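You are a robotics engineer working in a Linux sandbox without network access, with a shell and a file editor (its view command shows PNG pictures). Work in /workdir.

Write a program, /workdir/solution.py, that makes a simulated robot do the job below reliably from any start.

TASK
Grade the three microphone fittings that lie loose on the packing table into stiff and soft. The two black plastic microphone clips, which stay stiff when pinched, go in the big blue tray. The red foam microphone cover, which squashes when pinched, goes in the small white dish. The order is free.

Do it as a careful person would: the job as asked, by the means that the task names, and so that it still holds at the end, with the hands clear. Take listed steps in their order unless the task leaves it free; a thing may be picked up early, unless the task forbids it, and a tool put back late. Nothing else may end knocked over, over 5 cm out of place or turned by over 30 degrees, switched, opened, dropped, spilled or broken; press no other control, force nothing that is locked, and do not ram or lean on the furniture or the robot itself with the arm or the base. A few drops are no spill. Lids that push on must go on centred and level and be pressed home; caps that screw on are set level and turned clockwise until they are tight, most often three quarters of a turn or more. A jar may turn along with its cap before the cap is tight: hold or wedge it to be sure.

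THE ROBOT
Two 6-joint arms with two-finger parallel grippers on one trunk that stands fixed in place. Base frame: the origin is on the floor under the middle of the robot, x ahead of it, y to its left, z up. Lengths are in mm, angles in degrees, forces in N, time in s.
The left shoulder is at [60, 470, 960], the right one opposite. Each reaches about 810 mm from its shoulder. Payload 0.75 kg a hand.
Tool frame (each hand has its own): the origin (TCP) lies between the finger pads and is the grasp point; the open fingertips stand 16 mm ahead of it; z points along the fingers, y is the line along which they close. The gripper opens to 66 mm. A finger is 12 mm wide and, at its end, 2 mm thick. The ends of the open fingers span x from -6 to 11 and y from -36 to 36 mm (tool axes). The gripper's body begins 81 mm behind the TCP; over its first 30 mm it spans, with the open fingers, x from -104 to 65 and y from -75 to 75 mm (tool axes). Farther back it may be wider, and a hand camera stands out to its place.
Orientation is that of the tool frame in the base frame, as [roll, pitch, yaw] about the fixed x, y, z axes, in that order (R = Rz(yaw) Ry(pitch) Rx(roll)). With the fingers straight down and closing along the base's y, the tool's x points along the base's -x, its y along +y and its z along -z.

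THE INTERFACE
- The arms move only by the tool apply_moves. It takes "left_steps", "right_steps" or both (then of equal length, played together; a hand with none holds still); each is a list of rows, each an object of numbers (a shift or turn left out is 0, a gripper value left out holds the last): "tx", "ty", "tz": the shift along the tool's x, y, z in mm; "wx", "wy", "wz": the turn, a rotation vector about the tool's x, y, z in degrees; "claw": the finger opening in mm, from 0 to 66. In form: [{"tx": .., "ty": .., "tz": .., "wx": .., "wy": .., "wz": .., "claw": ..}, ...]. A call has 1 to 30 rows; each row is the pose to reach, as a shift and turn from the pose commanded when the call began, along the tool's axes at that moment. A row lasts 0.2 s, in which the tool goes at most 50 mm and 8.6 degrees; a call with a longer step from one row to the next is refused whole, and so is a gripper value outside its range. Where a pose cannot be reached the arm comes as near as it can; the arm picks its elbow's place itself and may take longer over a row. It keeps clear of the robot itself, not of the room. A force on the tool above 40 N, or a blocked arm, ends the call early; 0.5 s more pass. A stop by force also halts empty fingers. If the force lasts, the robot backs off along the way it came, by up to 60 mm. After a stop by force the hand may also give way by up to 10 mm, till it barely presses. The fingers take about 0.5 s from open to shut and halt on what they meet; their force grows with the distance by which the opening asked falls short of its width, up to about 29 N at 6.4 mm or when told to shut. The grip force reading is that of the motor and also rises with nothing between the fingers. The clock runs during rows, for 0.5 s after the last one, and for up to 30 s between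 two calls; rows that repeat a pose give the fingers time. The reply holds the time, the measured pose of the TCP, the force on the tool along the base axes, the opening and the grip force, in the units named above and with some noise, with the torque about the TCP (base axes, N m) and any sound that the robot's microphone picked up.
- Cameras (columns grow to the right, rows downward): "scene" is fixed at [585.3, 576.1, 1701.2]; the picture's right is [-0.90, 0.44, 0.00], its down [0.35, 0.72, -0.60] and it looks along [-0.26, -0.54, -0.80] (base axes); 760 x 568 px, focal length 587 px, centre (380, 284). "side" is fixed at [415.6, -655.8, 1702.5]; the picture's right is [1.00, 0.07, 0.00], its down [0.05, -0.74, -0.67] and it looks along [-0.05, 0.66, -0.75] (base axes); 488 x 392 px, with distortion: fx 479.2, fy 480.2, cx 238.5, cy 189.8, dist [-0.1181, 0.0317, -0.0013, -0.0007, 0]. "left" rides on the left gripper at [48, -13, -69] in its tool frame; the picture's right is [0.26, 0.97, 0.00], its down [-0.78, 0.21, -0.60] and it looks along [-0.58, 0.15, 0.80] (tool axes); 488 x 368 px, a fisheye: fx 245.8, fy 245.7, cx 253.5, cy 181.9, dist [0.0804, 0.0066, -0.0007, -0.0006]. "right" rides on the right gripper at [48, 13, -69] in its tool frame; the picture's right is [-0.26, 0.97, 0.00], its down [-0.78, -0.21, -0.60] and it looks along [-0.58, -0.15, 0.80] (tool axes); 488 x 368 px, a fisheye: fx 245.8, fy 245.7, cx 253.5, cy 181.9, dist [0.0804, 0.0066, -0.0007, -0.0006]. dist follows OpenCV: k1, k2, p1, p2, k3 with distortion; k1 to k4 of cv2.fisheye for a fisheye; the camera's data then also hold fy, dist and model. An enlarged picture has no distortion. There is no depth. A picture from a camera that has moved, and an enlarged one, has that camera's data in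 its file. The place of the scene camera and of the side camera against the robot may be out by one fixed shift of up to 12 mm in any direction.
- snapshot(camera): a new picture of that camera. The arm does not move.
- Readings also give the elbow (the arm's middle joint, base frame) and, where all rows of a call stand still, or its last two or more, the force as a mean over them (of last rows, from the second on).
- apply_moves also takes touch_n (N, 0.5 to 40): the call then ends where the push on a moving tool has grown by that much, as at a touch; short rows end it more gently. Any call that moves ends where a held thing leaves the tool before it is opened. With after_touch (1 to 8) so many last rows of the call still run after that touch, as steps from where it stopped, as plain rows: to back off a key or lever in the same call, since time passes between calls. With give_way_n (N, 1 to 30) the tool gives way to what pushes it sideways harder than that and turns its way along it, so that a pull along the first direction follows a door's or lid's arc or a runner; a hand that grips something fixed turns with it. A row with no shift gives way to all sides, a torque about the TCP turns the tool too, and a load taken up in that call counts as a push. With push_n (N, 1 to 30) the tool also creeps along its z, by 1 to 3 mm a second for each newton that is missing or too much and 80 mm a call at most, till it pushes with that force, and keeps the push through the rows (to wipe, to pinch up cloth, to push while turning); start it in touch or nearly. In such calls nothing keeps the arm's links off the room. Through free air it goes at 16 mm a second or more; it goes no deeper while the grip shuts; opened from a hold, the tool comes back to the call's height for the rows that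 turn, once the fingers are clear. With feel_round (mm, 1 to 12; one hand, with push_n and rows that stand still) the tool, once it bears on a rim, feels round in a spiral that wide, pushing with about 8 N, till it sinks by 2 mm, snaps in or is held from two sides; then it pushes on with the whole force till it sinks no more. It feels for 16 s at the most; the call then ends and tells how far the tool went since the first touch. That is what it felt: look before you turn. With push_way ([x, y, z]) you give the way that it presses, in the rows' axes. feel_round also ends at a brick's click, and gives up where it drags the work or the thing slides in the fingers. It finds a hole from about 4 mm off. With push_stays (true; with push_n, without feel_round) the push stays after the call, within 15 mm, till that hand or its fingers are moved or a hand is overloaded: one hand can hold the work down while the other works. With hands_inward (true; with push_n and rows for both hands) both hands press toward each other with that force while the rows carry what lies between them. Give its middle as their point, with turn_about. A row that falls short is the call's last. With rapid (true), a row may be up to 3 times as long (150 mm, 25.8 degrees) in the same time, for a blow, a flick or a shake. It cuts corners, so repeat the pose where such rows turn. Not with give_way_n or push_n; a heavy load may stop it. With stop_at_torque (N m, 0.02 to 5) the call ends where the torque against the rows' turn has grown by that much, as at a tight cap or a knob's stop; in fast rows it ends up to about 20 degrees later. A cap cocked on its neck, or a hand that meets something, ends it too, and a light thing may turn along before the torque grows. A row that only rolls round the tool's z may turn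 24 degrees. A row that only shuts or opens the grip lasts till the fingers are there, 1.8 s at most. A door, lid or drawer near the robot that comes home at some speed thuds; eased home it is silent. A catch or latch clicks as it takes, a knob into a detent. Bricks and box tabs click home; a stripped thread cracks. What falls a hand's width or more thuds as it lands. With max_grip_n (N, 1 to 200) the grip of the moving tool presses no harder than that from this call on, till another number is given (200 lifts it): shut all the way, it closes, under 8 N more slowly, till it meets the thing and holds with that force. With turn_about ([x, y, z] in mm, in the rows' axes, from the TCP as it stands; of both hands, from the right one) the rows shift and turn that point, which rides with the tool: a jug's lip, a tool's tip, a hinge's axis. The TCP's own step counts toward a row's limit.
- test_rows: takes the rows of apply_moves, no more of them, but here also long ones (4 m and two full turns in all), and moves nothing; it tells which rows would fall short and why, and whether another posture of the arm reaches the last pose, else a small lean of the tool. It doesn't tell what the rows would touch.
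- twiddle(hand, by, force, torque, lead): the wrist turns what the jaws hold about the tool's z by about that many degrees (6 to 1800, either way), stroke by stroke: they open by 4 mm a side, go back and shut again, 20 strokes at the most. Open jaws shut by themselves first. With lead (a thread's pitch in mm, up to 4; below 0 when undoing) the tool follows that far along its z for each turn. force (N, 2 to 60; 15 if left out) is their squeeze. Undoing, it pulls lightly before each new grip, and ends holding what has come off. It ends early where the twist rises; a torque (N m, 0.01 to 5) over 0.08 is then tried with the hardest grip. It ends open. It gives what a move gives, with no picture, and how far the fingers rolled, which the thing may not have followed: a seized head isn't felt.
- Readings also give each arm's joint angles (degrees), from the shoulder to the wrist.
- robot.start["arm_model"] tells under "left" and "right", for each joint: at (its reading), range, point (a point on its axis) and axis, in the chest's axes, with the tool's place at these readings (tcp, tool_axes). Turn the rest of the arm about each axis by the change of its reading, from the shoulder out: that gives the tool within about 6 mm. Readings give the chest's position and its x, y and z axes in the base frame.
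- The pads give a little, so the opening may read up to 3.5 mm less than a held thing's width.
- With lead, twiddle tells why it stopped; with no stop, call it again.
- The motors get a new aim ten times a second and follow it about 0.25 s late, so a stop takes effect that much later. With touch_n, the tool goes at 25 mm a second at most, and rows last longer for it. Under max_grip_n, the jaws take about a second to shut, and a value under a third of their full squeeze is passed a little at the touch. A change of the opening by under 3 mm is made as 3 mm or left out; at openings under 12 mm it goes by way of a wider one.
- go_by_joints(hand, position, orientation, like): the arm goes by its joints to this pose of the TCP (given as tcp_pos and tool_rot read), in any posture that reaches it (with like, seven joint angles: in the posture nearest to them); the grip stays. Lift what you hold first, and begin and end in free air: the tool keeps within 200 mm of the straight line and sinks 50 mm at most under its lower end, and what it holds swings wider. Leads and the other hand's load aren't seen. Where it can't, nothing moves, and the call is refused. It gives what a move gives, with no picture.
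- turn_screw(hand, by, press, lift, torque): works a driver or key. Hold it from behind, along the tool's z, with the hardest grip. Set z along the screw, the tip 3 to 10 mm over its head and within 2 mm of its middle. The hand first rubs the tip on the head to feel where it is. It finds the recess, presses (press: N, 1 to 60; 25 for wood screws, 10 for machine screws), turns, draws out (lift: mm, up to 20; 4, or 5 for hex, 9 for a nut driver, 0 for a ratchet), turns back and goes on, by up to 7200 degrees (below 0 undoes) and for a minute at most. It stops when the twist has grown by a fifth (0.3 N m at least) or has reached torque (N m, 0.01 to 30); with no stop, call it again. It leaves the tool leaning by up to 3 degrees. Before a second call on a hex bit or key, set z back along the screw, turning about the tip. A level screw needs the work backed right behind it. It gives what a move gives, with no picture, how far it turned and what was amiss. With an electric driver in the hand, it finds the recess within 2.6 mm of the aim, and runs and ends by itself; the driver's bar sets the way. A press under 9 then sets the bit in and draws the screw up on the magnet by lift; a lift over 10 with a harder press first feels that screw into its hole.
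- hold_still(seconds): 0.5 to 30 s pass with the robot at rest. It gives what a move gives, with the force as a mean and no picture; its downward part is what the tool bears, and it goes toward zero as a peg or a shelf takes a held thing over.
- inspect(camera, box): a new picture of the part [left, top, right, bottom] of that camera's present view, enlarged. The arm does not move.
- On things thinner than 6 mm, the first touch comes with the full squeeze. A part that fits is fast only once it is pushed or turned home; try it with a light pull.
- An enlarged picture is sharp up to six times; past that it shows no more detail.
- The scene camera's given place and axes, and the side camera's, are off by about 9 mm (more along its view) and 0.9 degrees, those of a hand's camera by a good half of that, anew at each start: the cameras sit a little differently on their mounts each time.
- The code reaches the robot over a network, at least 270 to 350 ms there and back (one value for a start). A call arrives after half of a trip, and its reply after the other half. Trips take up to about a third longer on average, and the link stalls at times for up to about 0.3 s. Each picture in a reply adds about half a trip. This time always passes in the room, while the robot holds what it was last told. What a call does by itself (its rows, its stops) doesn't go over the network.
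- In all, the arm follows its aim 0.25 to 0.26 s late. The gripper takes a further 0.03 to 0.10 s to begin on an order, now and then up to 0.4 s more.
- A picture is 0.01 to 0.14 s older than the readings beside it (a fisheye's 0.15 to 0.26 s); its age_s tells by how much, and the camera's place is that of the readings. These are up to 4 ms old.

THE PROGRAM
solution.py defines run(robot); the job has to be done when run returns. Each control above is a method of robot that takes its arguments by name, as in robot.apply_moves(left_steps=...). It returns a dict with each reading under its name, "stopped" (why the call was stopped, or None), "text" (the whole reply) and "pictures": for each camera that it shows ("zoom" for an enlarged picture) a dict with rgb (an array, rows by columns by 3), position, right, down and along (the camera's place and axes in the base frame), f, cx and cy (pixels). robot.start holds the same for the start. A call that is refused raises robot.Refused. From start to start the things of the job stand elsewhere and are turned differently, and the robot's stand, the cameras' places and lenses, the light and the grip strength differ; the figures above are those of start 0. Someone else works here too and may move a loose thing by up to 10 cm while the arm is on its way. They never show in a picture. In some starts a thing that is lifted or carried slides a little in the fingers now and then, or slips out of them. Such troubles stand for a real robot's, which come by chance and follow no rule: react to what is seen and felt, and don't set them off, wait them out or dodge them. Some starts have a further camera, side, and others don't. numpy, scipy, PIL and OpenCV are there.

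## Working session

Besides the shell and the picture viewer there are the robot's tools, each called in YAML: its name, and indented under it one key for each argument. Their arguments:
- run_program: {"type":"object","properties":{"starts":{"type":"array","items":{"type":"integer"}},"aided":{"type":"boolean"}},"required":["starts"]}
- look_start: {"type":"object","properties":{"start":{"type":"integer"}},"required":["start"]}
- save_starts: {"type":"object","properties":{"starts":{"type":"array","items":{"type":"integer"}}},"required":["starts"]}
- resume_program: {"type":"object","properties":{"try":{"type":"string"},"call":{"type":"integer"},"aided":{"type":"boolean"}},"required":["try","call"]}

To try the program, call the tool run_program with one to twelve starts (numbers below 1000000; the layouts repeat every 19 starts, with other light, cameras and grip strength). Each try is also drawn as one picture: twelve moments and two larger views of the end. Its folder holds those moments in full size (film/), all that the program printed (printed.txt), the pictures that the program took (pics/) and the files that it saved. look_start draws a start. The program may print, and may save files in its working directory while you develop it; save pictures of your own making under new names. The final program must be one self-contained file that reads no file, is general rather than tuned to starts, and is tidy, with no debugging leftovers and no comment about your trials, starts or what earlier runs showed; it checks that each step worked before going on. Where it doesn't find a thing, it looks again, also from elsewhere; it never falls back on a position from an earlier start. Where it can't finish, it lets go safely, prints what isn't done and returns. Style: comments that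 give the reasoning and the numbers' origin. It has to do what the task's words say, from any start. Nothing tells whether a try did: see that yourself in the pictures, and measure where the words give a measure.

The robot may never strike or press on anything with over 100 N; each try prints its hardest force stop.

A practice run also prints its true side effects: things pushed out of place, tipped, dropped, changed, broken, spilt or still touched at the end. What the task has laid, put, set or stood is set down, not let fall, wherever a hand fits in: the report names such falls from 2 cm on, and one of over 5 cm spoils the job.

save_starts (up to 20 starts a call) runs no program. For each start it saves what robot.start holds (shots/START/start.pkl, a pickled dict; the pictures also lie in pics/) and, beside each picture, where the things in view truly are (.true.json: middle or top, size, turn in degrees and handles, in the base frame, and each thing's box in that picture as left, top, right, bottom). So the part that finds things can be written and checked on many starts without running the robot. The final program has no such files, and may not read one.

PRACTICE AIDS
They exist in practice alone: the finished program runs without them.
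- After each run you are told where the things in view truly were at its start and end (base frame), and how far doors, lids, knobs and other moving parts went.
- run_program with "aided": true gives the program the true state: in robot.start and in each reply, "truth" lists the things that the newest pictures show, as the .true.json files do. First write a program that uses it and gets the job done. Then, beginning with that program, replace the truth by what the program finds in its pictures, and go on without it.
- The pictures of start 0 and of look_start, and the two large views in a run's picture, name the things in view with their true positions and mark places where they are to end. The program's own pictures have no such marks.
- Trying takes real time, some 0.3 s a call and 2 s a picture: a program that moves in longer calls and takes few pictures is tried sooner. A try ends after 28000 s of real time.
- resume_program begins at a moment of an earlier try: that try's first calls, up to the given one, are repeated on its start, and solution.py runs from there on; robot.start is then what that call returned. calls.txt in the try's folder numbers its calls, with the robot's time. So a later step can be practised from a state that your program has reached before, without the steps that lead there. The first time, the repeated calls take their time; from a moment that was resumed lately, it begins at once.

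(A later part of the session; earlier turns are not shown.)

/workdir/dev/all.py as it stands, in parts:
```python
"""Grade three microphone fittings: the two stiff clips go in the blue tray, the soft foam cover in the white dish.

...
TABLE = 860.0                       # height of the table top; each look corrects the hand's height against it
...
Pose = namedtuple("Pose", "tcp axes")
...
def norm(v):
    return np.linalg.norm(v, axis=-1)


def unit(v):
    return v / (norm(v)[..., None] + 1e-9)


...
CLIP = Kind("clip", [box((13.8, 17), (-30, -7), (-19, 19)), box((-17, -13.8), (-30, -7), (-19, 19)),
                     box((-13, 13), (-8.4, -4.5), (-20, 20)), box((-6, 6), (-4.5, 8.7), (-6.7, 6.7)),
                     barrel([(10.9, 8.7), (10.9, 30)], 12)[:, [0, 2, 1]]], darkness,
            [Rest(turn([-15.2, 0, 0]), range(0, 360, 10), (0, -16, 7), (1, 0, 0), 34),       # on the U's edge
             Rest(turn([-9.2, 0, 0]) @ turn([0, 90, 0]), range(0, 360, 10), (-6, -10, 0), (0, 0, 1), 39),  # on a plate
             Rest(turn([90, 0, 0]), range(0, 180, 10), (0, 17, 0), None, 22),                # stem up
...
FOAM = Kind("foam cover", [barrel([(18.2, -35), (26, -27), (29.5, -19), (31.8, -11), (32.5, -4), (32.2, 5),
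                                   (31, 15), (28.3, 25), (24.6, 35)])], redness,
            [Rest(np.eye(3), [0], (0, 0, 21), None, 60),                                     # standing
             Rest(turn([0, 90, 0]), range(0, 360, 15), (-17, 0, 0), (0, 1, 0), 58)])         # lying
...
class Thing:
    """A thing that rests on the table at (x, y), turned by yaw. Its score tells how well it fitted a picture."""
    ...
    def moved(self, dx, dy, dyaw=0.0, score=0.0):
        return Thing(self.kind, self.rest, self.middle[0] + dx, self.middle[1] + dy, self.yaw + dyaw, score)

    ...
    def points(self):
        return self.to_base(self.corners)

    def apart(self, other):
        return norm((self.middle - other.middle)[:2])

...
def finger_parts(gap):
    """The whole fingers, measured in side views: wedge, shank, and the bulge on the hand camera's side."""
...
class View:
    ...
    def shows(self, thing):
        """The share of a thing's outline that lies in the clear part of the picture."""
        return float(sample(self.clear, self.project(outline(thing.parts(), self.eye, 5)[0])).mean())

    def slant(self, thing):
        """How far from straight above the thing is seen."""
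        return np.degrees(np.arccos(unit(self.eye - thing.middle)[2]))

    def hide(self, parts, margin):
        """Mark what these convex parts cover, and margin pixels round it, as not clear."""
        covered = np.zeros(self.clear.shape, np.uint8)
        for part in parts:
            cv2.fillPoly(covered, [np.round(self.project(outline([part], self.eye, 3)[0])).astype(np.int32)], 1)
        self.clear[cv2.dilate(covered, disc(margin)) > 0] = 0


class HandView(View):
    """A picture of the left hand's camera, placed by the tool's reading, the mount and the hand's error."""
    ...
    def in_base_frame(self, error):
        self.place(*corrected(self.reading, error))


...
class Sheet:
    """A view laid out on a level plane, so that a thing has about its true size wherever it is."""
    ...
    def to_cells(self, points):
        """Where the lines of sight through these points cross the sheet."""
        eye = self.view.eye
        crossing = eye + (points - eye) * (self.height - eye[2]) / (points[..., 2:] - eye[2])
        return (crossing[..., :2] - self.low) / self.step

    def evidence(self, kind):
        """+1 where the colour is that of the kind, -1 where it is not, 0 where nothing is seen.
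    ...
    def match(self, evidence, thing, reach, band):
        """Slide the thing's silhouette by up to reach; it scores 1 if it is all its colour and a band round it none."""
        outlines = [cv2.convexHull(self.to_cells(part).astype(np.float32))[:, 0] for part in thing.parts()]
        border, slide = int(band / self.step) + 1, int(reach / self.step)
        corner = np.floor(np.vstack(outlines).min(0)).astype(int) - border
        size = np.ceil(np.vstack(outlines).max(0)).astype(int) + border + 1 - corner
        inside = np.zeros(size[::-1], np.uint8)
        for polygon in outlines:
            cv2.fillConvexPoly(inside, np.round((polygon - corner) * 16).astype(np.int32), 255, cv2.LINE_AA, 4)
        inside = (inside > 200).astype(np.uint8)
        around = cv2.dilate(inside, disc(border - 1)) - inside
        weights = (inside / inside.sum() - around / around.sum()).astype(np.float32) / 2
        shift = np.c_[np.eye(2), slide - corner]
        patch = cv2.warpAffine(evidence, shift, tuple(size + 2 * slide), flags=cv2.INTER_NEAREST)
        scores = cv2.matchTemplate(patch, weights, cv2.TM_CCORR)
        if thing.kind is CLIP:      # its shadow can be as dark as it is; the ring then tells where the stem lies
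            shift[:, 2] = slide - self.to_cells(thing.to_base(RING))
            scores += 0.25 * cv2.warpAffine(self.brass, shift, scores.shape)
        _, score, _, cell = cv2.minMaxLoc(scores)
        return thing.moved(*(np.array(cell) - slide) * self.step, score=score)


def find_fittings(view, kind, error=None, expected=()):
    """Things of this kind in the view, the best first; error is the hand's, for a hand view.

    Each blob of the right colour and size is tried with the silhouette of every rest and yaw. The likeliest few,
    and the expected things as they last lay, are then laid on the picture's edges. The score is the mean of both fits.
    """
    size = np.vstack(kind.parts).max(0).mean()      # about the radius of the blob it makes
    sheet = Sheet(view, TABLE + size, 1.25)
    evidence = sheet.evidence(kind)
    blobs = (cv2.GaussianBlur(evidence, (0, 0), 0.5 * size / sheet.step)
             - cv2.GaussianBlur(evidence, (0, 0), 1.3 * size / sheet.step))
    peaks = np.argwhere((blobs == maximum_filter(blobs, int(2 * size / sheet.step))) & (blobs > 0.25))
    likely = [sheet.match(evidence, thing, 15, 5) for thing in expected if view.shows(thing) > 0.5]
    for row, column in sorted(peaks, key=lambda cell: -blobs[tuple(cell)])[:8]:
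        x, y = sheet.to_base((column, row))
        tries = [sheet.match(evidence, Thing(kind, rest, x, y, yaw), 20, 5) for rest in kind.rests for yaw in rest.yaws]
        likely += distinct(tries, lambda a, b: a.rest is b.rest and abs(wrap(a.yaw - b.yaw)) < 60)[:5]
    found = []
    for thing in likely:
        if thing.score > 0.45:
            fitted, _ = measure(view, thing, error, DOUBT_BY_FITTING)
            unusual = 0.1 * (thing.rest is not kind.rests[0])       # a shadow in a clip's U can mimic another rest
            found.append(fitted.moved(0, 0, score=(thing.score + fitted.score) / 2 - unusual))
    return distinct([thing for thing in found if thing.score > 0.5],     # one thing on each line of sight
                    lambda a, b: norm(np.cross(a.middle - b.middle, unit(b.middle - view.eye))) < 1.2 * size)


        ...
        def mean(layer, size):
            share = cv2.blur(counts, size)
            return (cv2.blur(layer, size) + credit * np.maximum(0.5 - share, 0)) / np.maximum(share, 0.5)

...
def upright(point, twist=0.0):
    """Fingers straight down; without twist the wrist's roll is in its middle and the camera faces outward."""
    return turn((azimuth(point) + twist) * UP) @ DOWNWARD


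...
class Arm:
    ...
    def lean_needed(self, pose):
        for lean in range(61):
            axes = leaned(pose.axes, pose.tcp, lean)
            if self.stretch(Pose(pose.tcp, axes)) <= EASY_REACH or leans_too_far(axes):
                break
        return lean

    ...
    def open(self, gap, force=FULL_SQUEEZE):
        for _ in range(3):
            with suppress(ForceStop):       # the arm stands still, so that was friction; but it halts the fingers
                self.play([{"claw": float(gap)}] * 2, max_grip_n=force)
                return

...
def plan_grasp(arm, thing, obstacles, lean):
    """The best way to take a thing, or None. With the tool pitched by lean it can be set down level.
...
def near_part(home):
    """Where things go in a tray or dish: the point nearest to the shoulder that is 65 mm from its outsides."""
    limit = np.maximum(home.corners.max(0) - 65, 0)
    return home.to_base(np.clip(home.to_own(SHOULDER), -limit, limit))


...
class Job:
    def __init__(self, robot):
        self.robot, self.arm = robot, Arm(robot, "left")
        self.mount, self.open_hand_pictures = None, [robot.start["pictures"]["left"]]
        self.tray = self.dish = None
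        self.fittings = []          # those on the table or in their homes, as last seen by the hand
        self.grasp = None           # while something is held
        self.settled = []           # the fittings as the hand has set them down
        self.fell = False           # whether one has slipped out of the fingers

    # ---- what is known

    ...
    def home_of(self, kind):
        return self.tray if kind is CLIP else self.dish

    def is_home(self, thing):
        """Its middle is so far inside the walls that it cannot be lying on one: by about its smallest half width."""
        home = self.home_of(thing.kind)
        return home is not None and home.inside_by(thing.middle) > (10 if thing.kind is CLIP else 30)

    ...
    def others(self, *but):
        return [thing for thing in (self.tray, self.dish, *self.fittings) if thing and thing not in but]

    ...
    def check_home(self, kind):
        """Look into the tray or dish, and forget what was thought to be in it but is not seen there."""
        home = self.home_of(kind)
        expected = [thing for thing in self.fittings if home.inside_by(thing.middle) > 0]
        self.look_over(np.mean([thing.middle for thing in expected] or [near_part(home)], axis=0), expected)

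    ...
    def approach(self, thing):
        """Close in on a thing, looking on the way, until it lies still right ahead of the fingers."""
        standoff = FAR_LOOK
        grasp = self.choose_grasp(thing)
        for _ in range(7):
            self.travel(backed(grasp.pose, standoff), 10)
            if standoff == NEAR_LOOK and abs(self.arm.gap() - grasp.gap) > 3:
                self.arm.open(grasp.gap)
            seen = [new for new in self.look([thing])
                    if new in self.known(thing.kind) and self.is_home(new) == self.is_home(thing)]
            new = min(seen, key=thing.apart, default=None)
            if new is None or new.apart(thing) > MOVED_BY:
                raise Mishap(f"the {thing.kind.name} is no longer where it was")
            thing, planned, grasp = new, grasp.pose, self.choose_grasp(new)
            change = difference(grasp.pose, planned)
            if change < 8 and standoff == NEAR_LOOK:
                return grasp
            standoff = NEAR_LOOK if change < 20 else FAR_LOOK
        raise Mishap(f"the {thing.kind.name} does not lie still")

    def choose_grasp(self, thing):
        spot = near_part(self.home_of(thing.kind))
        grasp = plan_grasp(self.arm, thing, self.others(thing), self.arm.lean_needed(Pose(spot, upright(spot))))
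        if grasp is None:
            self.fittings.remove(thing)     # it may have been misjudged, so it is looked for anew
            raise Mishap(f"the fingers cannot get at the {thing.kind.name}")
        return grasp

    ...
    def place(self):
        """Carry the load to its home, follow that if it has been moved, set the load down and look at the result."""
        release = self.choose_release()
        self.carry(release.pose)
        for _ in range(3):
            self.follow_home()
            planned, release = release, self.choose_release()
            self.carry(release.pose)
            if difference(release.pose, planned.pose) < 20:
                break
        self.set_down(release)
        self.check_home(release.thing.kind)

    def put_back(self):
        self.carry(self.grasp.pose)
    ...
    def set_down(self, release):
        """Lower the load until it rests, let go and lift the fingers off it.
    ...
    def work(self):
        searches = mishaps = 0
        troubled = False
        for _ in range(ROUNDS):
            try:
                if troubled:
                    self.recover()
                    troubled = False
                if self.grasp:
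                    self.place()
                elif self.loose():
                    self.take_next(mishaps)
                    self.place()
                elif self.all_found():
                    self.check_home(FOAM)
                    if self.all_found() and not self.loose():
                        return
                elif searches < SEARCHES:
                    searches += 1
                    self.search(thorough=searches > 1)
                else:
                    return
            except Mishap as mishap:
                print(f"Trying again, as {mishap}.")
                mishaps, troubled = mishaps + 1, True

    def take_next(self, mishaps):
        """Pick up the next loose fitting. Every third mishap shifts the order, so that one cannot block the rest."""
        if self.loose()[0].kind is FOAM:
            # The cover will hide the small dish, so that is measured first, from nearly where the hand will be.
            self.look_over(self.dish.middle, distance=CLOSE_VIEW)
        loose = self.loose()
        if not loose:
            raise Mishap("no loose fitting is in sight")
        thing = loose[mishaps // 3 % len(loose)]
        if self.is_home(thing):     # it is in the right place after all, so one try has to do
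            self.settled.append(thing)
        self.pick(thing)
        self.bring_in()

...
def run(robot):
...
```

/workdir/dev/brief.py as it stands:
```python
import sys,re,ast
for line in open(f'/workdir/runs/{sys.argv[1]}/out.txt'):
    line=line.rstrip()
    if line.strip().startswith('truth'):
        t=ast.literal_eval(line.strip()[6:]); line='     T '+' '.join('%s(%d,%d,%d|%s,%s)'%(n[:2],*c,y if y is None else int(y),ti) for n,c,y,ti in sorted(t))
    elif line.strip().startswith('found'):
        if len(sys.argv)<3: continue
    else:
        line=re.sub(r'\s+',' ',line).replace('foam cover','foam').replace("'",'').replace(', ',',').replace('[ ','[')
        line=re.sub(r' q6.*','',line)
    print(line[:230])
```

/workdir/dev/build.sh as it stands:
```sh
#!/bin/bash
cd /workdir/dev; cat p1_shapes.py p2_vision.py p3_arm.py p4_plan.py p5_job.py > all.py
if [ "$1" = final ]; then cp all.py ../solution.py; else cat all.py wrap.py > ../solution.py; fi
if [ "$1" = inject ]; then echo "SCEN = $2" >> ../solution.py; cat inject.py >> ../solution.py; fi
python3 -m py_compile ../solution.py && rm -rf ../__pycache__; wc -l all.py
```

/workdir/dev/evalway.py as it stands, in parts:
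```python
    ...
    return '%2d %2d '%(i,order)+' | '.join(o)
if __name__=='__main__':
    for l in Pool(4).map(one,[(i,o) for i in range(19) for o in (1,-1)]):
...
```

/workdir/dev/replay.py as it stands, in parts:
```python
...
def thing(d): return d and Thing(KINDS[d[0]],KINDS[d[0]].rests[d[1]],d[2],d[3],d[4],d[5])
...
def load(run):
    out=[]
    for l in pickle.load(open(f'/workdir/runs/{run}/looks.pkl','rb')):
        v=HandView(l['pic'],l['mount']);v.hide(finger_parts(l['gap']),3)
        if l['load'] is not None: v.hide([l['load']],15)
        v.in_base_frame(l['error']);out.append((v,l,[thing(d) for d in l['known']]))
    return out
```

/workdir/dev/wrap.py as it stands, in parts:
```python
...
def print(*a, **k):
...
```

View /tmp/a.png

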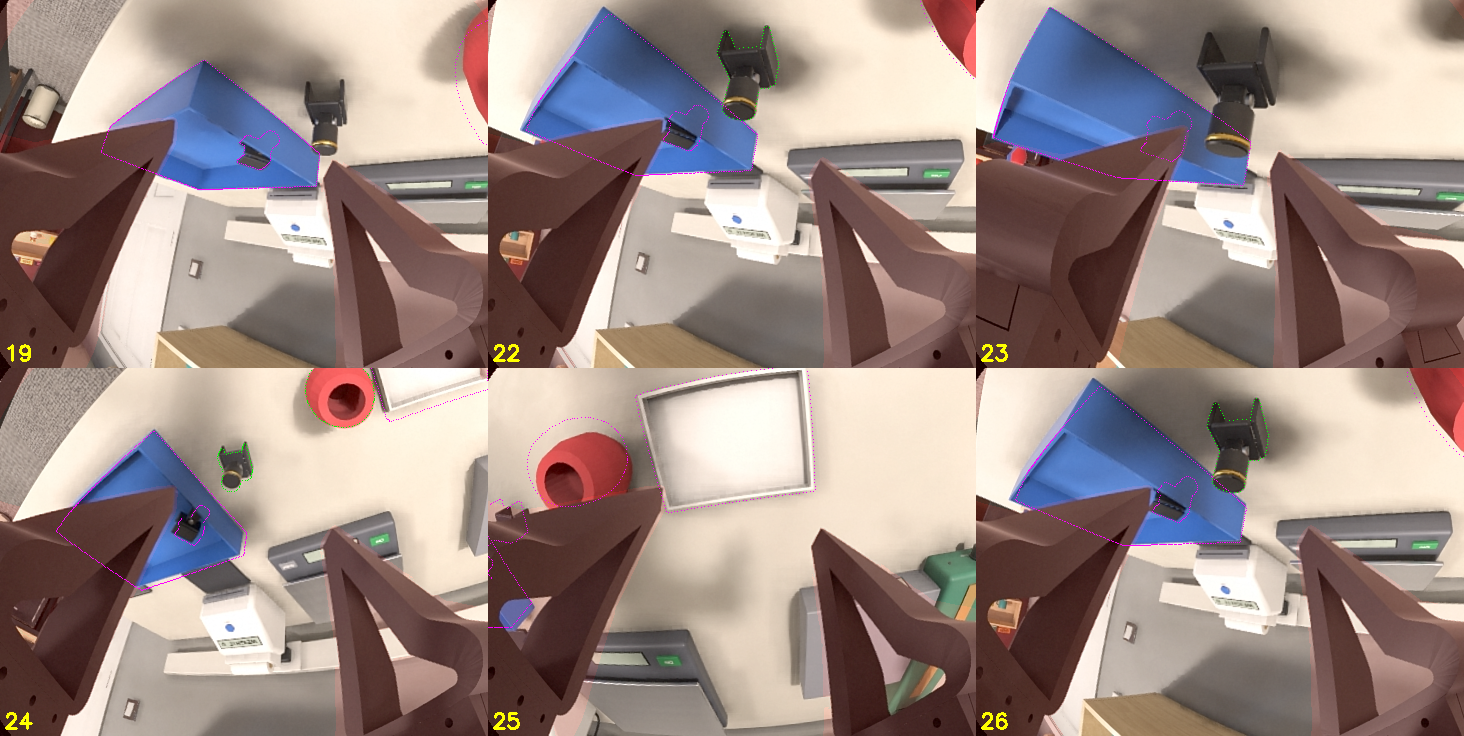

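```bash
cd /workdir/dev; cat > dbg9.py <<'E'
import pickle,sys
exec(open('all.py').read())
run_,i=sys.argv[1],int(sys.argv[2])
L=pickle.load(open(f'../runs/{run_}/looks.pkl','rb'))[i]
v=HandView(L['pic'],L['mount']);v.hide(finger_parts(L['gap']),3);err=L['error'];v.in_base_frame(err)
K={'clip':CLIP,'foam cover':FOAM}
known=[Thing(K[k[0]],K[k[0]].rests[k[1]],*k[2:5]) for k in L['known'] if k and k[0] in K]
d=lambda t:([r is t.rest for r in t.kind.rests].index(True),t.middle[:2].round().tolist(),round(float(t.yaw)),round(float(t.score),2),round(v.slant(t)))
_m=measure
def measure(view,thing,*a):
    r=_m(view,thing,*a);print('  match',d(thing),'-> fit',d(r[0]),r[1].round(1));return r
exp=[t for t in known if t.kind is CLIP]
print('eye',v.eye.round(),[d(t) for t in exp])
sh=Sheet(v,TABLE+np.vstack(CLIP.parts).max(0).mean(),1.25);ev=sh.evidence(CLIP)
print('expected match',[d(sh.match(ev,t,15,5)) for t in exp if v.shows(t)>.5])
print([d(t) for t in find_fittings(v,CLIP,err,exp)])
cv2.imwrite('/tmp/a.png',np.hstack([sh.rgb[...,::-1],np.dstack([127+127*ev]*3)]).astype(np.uint8)[200:520])
E
python3 dbg9.py 027_start30 23; python3 dbg9.py 027_start30 22;  python3 dbg9.py 027_start30 23 >/dev/null
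```

```text
eye [413. 125. 958.] [(1, [575.0, -69.0], 24, 0.0, 72), (2, [507.0, 55.0], 76, 0.0, 60)]
expected match [(2, [507.0, 56.0], 76, 0.93, 60)]
  match (2, [507.0, 56.0], 76, 0.93, 60) -> fit (2, [506.0, 57.0], 78, 0.71, 60) [-2.7  2.9 -0.7]
  match (2, [510.0, 55.0], 150, 0.94, 60) -> fit (2, [506.0, 58.0], 162, 0.52, 59) [-3.1  2.8 -0.7]
  match (2, [510.0, 55.0], 80, 0.91, 60) -> fit (2, [506.0, 57.0], 78, 0.71, 60) [-2.7  2.9 -0.7]
  match (2, [510.0, 56.0], 0, 0.91, 60) -> fit (2, [507.0, 56.0], -5, 0.51, 60) [-2.5  2.8 -0.7]
  match (1, [510.0, 49.0], 230, 0.54, 56) -> fit (1, [506.0, 49.0], 221, 0.2, 56) [-1.1  2.8 -0.7]
  match (0, [505.0, 60.0], 240, 0.54, 55) -> fit (0, [502.0, 60.0], 238, 0.16, 54) [ 6.7  2.8 -0.7]
  match (1, [592.0, -6.0], 230, 0.99, 70) -> fit (1, [598.0, -10.0], 234, 0.66, 70) [ 1.   2.8 -0.7]
  match (0, [582.0, 5.0], 240, 0.89, 69) -> fit (0, [590.0, 0.0], 241, 0.7, 70) [ 3.1  2.8 -0.7]
  match (1, [600.0, -15.0], 290, 0.64, 71) -> fit (1, [611.0, -29.0], 303, 0.27, 72) [-2.4  2.8 -0.7]
  match (1, [589.0, 1.0], 170, 0.6, 69) -> fit (1, [584.0, -2.0], 212, 0.52, 69) [ 5.3  2.8 -0.7]
  match (0, [599.0, -2.0], 300, 0.52, 71) -> fit (0, [611.0, -6.0], 316, 0.19, 72) [-2.6  2.8 -0.7]
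  match (0, [579.0, 2.0], 230, 0.96, 69) -> fit (0, [583.0, -2.0], 229, 0.65, 69) [ 2.   2.8 -0.7]
  match (1, [580.0, 1.0], 230, 0.86, 68) -> fit (1, [597.0, -9.0], 234, 0.68, 70) [ 1.1  2.8 -0.7]
  match (1, [559.0, 16.0], 60, 0.67, 66) -> fit (1, [578.0, 4.0], 60, 0.64, 68) [ 4.8  2.8 -0.7]
  match (0, [562.0, 15.0], 60, 0.63, 67) -> fit (0, [556.0, 21.0], 54, 0.46, 66) [-7.5  2.8 -0.7]
  match (1, [580.0, 4.0], 290, 0.57, 68) -> fit (1, [584.0, 3.0], 253, 0.43, 69) [-0.4  2.8 -0.7]
[(0, [583.0, -2.0], 229, 0.8, 69)]
eye [ 394.  143. 1002.] [(1, [567.0, -61.0], 24, 0.0, 65), (2, [508.0, 53.0], 74, 0.0, 52)]
expected match [(1, [573.0, -71.0], 24, 0.43, 66), (2, [504.0, 57.0], 74, 0.93, 51)]
  match (2, [504.0, 57.0], 74, 0.93, 51) -> fit (2, [508.0, 55.0], 76, 0.82, 52) [-1.6  2.7 -1.3]
  match (0, [548.0, 35.0], 240, 0.68, 57) -> fit (0, [552.0, 24.0], 230, 0.28, 58) [ 0.8  2.7 -1.3]
  match (1, [548.0, 25.0], 220, 0.66, 57) -> fit (1, [558.0, 22.0], 230, 0.34, 58) [ 1.1  2.7 -1.3]
  match (1, [555.0, 21.0], 280, 0.6, 58) -> fit (1, [560.0, 20.0], 279, 0.19, 59) [-1.8  2.7 -1.3]
  match (0, [565.0, 12.0], 50, 0.56, 60) -> fit (0, [561.0, 15.0], 48, 0.21, 60) [-1.5  2.7 -1.3]
  match (2, [505.0, 56.0], 80, 0.96, 51) -> fit (2, [508.0, 55.0], 76, 0.82, 52) [-1.6  2.7 -1.3]
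  match (2, [505.0, 56.0], 150, 0.91, 51) -> fit (2, [507.0, 56.0], 158, 0.55, 52) [-2.4  2.7 -1.3]
  match (2, [505.0, 58.0], 0, 0.88, 51) -> fit (2, [507.0, 56.0], -21, 0.55, 52) [-2.3  2.7 -1.3]
  match (1, [518.0, 42.0], 230, 0.68, 52) -> fit (1, [518.0, 38.0], 227, 0.3, 52) [-0.5  2.7 -1.3]
  match (0, [521.0, 46.0], 230, 0.62, 52) -> fit (0, [522.0, 42.0], 235, 0.2, 53) [-0.8  2.7 -1.3]
  match (1, [596.0, -105.0], 210, 0.53, 68) -> fit (1, [602.0, -110.0], 233, 0.31, 69) [-1.4  2.7 -1.3]
  match (0, [584.0, -89.0], 220, 0.5, 68) -> fit (0, [584.0, -84.0], 230, 0.37, 67) [-3.2  2.7 -1.3]
[(2, [508.0, 55.0], 76, 0.79, 52)]
```

View /tmp/a.png

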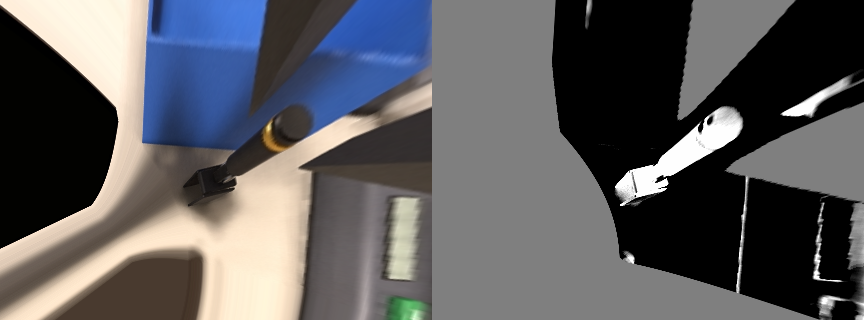

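```bash
cd /workdir/dev; python3 - <<'E'
def sub(path, old, new):
    s = open(path).read()
    assert s.count(old) == 1, (path, old, s.count(old))
    open(path, 'w').write(s.replace(old, new))

sub('p2_vision.py', '''        outlines = [cv2.convexHull(self.to_cells(part)''', '''        if unit(self.view.eye - thing.points())[:, 2].min() < 0.1:      # lines of sight so level never meet the sheet
            return thing.moved(0, 0)
        outlines = [cv2.convexHull(self.to_cells(part)''')
sub('p2_vision.py', '''    peaks = np.argwhere((blobs == maximum_filter(blobs, int(2 * size / sheet.step))) & (blobs > 0.25))
''', '''    steep = unit(view.eye - sheet.points)[..., 2] > np.cos(np.radians(65))      # any flatter, one rest mimics another
    peaks = np.argwhere((blobs == maximum_filter(blobs, int(2 * size / sheet.step))) & (blobs > 0.25) & steep)
''')
sub('p5_job.py', '''                    if new in self.known(thing.kind) and self.is_home(new) == self.is_home(thing)]
''', '''                    if new in self.known(thing.kind) and (new.apart(thing) < 35 or not self.is_home(new))]
''')
sub('p5_job.py', '''        self.fell = False           # whether one has slipped out of the fingers
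''', '''        self.fell = False           # whether one has slipped out of the fingers
        self.setbacks = 0           # mishaps since one was last set down in its home
''')
sub('p5_job.py', '''        spot = near_part(self.home_of(thing.kind))
        grasp = plan_grasp(self.arm, thing, self.others(thing), self.arm.lean_needed(Pose(spot, upright(spot))))
''', '''        """The tool leans as it will have to at the thing's home; after setbacks less, for another view and grip."""
        spot = near_part(self.home_of(thing.kind))
        lean = self.arm.lean_needed(Pose(spot, upright(spot))) * (1, 1, 1, 0.5, 0)[self.setbacks % 5]
        grasp = plan_grasp(self.arm, thing, self.others(thing), lean)
''')
sub('p5_job.py', '''        self.set_down(release)
        self.check_home(release.thing.kind)
''', '''        self.set_down(release)
        self.setbacks = 0
        self.check_home(release.thing.kind)
''')
sub('p5_job.py', '''        searches = mishaps = 0
        troubled = False
''', '''        searches, troubled = 0, False
''')
sub('p5_job.py', 'self.take_next(mishaps)', 'self.take_next()')
sub('p5_job.py', '''                mishaps, troubled = mishaps + 1, True
''', '''                self.setbacks, troubled = self.setbacks + 1, True
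''')
sub('p5_job.py', '''    def take_next(self, mishaps):
        """Pick up the next loose fitting. Every third mishap shifts the order, so that one cannot block the rest."""
''', '''    def take_next(self):
        """Pick up the next loose fitting. Every fifth setback shifts the order, so that one cannot block the rest."""
''')
sub('p5_job.py', 'loose[mishaps // 3 % len(loose)]', 'loose[self.setbacks // 5 % len(loose)]')
E
./build.sh; python3 dbg9.py 027_start30 23 | tail -1; python3 brief.py 027_start26 v | tail -32 | grep -v "^ *File\|^ *[~^]" | head -12 | cut -c1-200; python3 -c "
import pickle;print(len(pickle.load(open('../runs/027_start26/looks.pkl','rb'))))"; awk 'length>120' all.py; cat replay.py
```

```text
1304 all.py
[(2, [506.0, 57.0], 78, 0.72, 60)]
 self.take_next(mishaps)
 self.pick(thing)
 r = f(self,*a,**k)
 grasp = self.approach(thing)
 g = _approach(self,thing)
 seen = [new for new in self.look([thing])
 r = f(self,*a,**k)
 for thing in self.update_fittings(view,kind,count,[old for old in expected if old.kind is kind])]
 seen = list(filter(credible,find_fittings(view,kind,self.arm.error,expected + before)))[:count]
 r = _ff(view,kind,error,expected)
 tries = [sheet.match(evidence,Thing(kind,rest,x,y,yaw),20,5) for rest in kind.rests for yaw in rest.yaws]
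 inside = np.zeros(size[::-1],np.uint8)
29
import pickle,json,glob,sys,time
exec(open('/workdir/dev/all.py').read())
KINDS={k.name:k for k in (CLIP,FOAM,TRAY,DISH)}
def thing(d): return d and Thing(KINDS[d[0]],KINDS[d[0]].rests[d[1]],d[2],d[3],d[4],d[5])
def D(t): return t and (round(t.middle[0],1).item(),round(t.middle[1],1).item(),round(float(wrap(t.yaw)),1),round(float(t.score),2))
def load(run):
    out=[]
    for l in pickle.load(open(f'/workdir/runs/{run}/looks.pkl','rb')):
        v=HandView(l['pic'],l['mount']);v.hide(finger_parts(l['gap']),3)
        if l['load'] is not None: v.hide([l['load']],15)
        v.in_base_frame(l['error']);out.append((v,l,[thing(d) for d in l['known']]))
    return out
```

```bash
cd /workdir/dev; cat > regress.py <<'E'
import pickle,glob,time,numpy as np,resource
from multiprocessing import Pool
def mod(p):
    d={};exec(open(p).read(),d);return d
OLD,NEW=mod('final019.py'),mod('all.py')
def one(run):
    resource.setrlimit(resource.RLIMIT_AS,(6<<30,6<<30))
    out=[];worst=0
    for i,l in enumerate(pickle.load(open(run+'/looks.pkl','rb'))):
        res=[]
        for M in (OLD,NEW):
            K={'clip':M['CLIP'],'foam cover':M['FOAM']}
            v=M['HandView'](l['pic'],l['mount']);v.hide(M['finger_parts'](l['gap']),3)
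            if l['load'] is not None: v.hide([l['load']],15)
            v.in_base_frame(l['error'])
            known=[M['Thing'](K[k[0]],K[k[0]].rests[k[1]],*k[2:5]) for k in l['known'] if k and k[0] in K]
            t0=time.process_time()
            try:
                r=[(kind.name[:4],[q is t.rest for q in kind.rests].index(True),*t.middle[:2].round().astype(int).tolist()) for kind in K.values() for t in M['find_fittings'](v,kind,l['error'],[k for k in known if k.kind is kind]) if t.score>.62 and v.shows(t)>.7 and v.slant(t)<55 or any(k.apart(t)<25 for k in known)]
            except Exception as e: r=[type(e).__name__]
            if M is NEW: worst=max(worst,time.process_time()-t0)
            res.append(sorted(r))
        if res[0]!=res[1]: out.append((run[-12:],i,[a for a in res[0] if a not in res[1]],[a for a in res[1] if a not in res[0]]))
    return out,worst,i+1
if __name__=='__main__':
    runs=sorted(glob.glob('../runs/027_*')+glob.glob('../runs/025_*')+glob.glob('../runs/017_*')[:4])
    R=Pool(4).map(one,runs,1)
    for o,w,n in R:
        for x in o: print(x)
    print('looks',sum(r[2] for r in R),'worst s',max(r[1] for r in R))
E
export OMP_NUM_THREADS=1 OPENBLAS_NUM_THREADS=1; time python3 regress.py | cut -c1-170 | tail -50
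```

```text
Still running in the background as job /tmp/bash_jobs.1000/6bfff2213e5f (pid 6820).
```

```bash
J=/tmp/bash_jobs.1000/6bfff2213e5f; cat $J/rc 2>/dev/null; cat $J/stdout $J/stderr; ps aux --sort=-%cpu | head -6 | cut -c1-150; nproc; free -g | head -2
```

```text
0
('17_start1056', 11, [('foam', 0, 466, 315)], [])
('/025_start14', 13, [('foam', 0, 433, 358)], [])
('/027_start25', 14, [('clip', 0, 592, 159)], [('clip', 0, 591, 159)])
('/027_start26', 28, ['MemoryError'], [])
('/027_start28', 13, [('clip', 1, 335, -3)], [])
('/027_start28', 21, [('foam', 1, 430, 289)], [])
('/027_start29', 16, [('clip', 0, 522, 81)], [])
('/027_start30', 23, [], [('clip', 2, 506, 57)])
('/027_start30', 27, [], [('clip', 2, 506, 57)])
('/027_start30', 35, [], [('clip', 2, 507, 57)])
('/027_start30', 38, [], [('clip', 2, 507, 57)])
('/027_start30', 41, [], [('clip', 2, 507, 56)])
('/027_start30', 44, [], [('clip', 2, 507, 57)])
('/027_start30', 47, [], [('clip', 2, 507, 57)])
('/027_start30', 50, [], [('clip', 2, 507, 58)])
('/027_start30', 53, [], [('clip', 2, 507, 57)])
('/027_start30', 56, [], [('clip', 2, 508, 57)])
('/027_start30', 59, [], [('clip', 2, 507, 57)])
('/027_start30', 62, [], [('clip', 2, 507, 57)])
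('/027_start30', 65, [], [('clip', 2, 507, 57)])
('/027_start30', 68, [], [('clip', 2, 507, 57)])
('/027_start30', 71, [], [('clip', 2, 507, 57)])
('/027_start30', 74, [], [('clip', 2, 507, 57)])
('/027_start30', 77, [], [('clip', 2, 507, 57)])
('/027_start33', 18, [], [('clip', 0, 483, 106)])
looks 460 worst s 2.861585613000017

real	14m14.551s
user	25m41.503s
sys	0m38.228s
USER       PID %CPU %MEM    VSZ   RSS TTY      STAT START   TIME COMMAND
root      2033  0.3  0.0      0     0 ?        I    17:49   0:53 [kdamond.0]
root         1  0.3  0.3  66064 13772 ?        S<Ll 16:45   1:02 /process_api --firecracker-init --addr 0.0.0.0:2024 --max-ws-buffer-size 32768 --bloc
root      6599  0.0  0.0      0     0 ?        I    21:02   0:00 [kworker/1:1-virtio_vsock]
root      6636  0.0  0.0      0     0 ?        I    21:03   0:00 [kworker/0:2-virtio_vsock]
2
               total        used        free      shared  buff/cache   available
Mem:               3           0           3           0           0           3
```

```bash
cd /workdir/dev; cat > /tmp/c.py <<'E'
exec(open('/workdir/dev/replay.py').read())
for run,i,k,r,x,y in [('017_start1056',11,FOAM,0,466,315),('025_start14',13,FOAM,0,433,358),('027_start28',13,CLIP,1,335,-3),('027_start28',21,FOAM,1,430,289),('027_start29',16,CLIP,0,522,81),('027_start33',18,CLIP,0,483,106)]:
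    v,l,kn=load(run)[i];t=Thing(k,k.rests[r],x,y,0)
    print(run,i,k.name,'slant %.0f'%v.slant(t),'dist %.0f'%norm(t.middle-v.eye),'shows %.2f'%v.shows(t),[(q['name'][:4],q['centre']) for q in l['truth'] if 'centre' in q and ('clip' in q['name'] and k is CLIP)])
E
python3 /tmp/c.py; ./build.sh inject "['drop foam', 'drop clip', 'drop clip']"
```

```text
1304 all.pyTraceback (most recent call last):
  File "/tmp/c.py", line 4, in <module>
    print(run,i,k.name,'slant %.0f'%v.slant(t),'dist %.0f'%norm(t.middle-v.eye),'shows %.2f'%v.shows(t),[(q['name'][:4],q['centre']) for q in l['truth'] if 'centre' in q and ('clip' in q['name'] and k is CLIP)])
                                                                                                                                              ~^^^^^^^^^
TypeError: 'NoneType' object is not iterable
```

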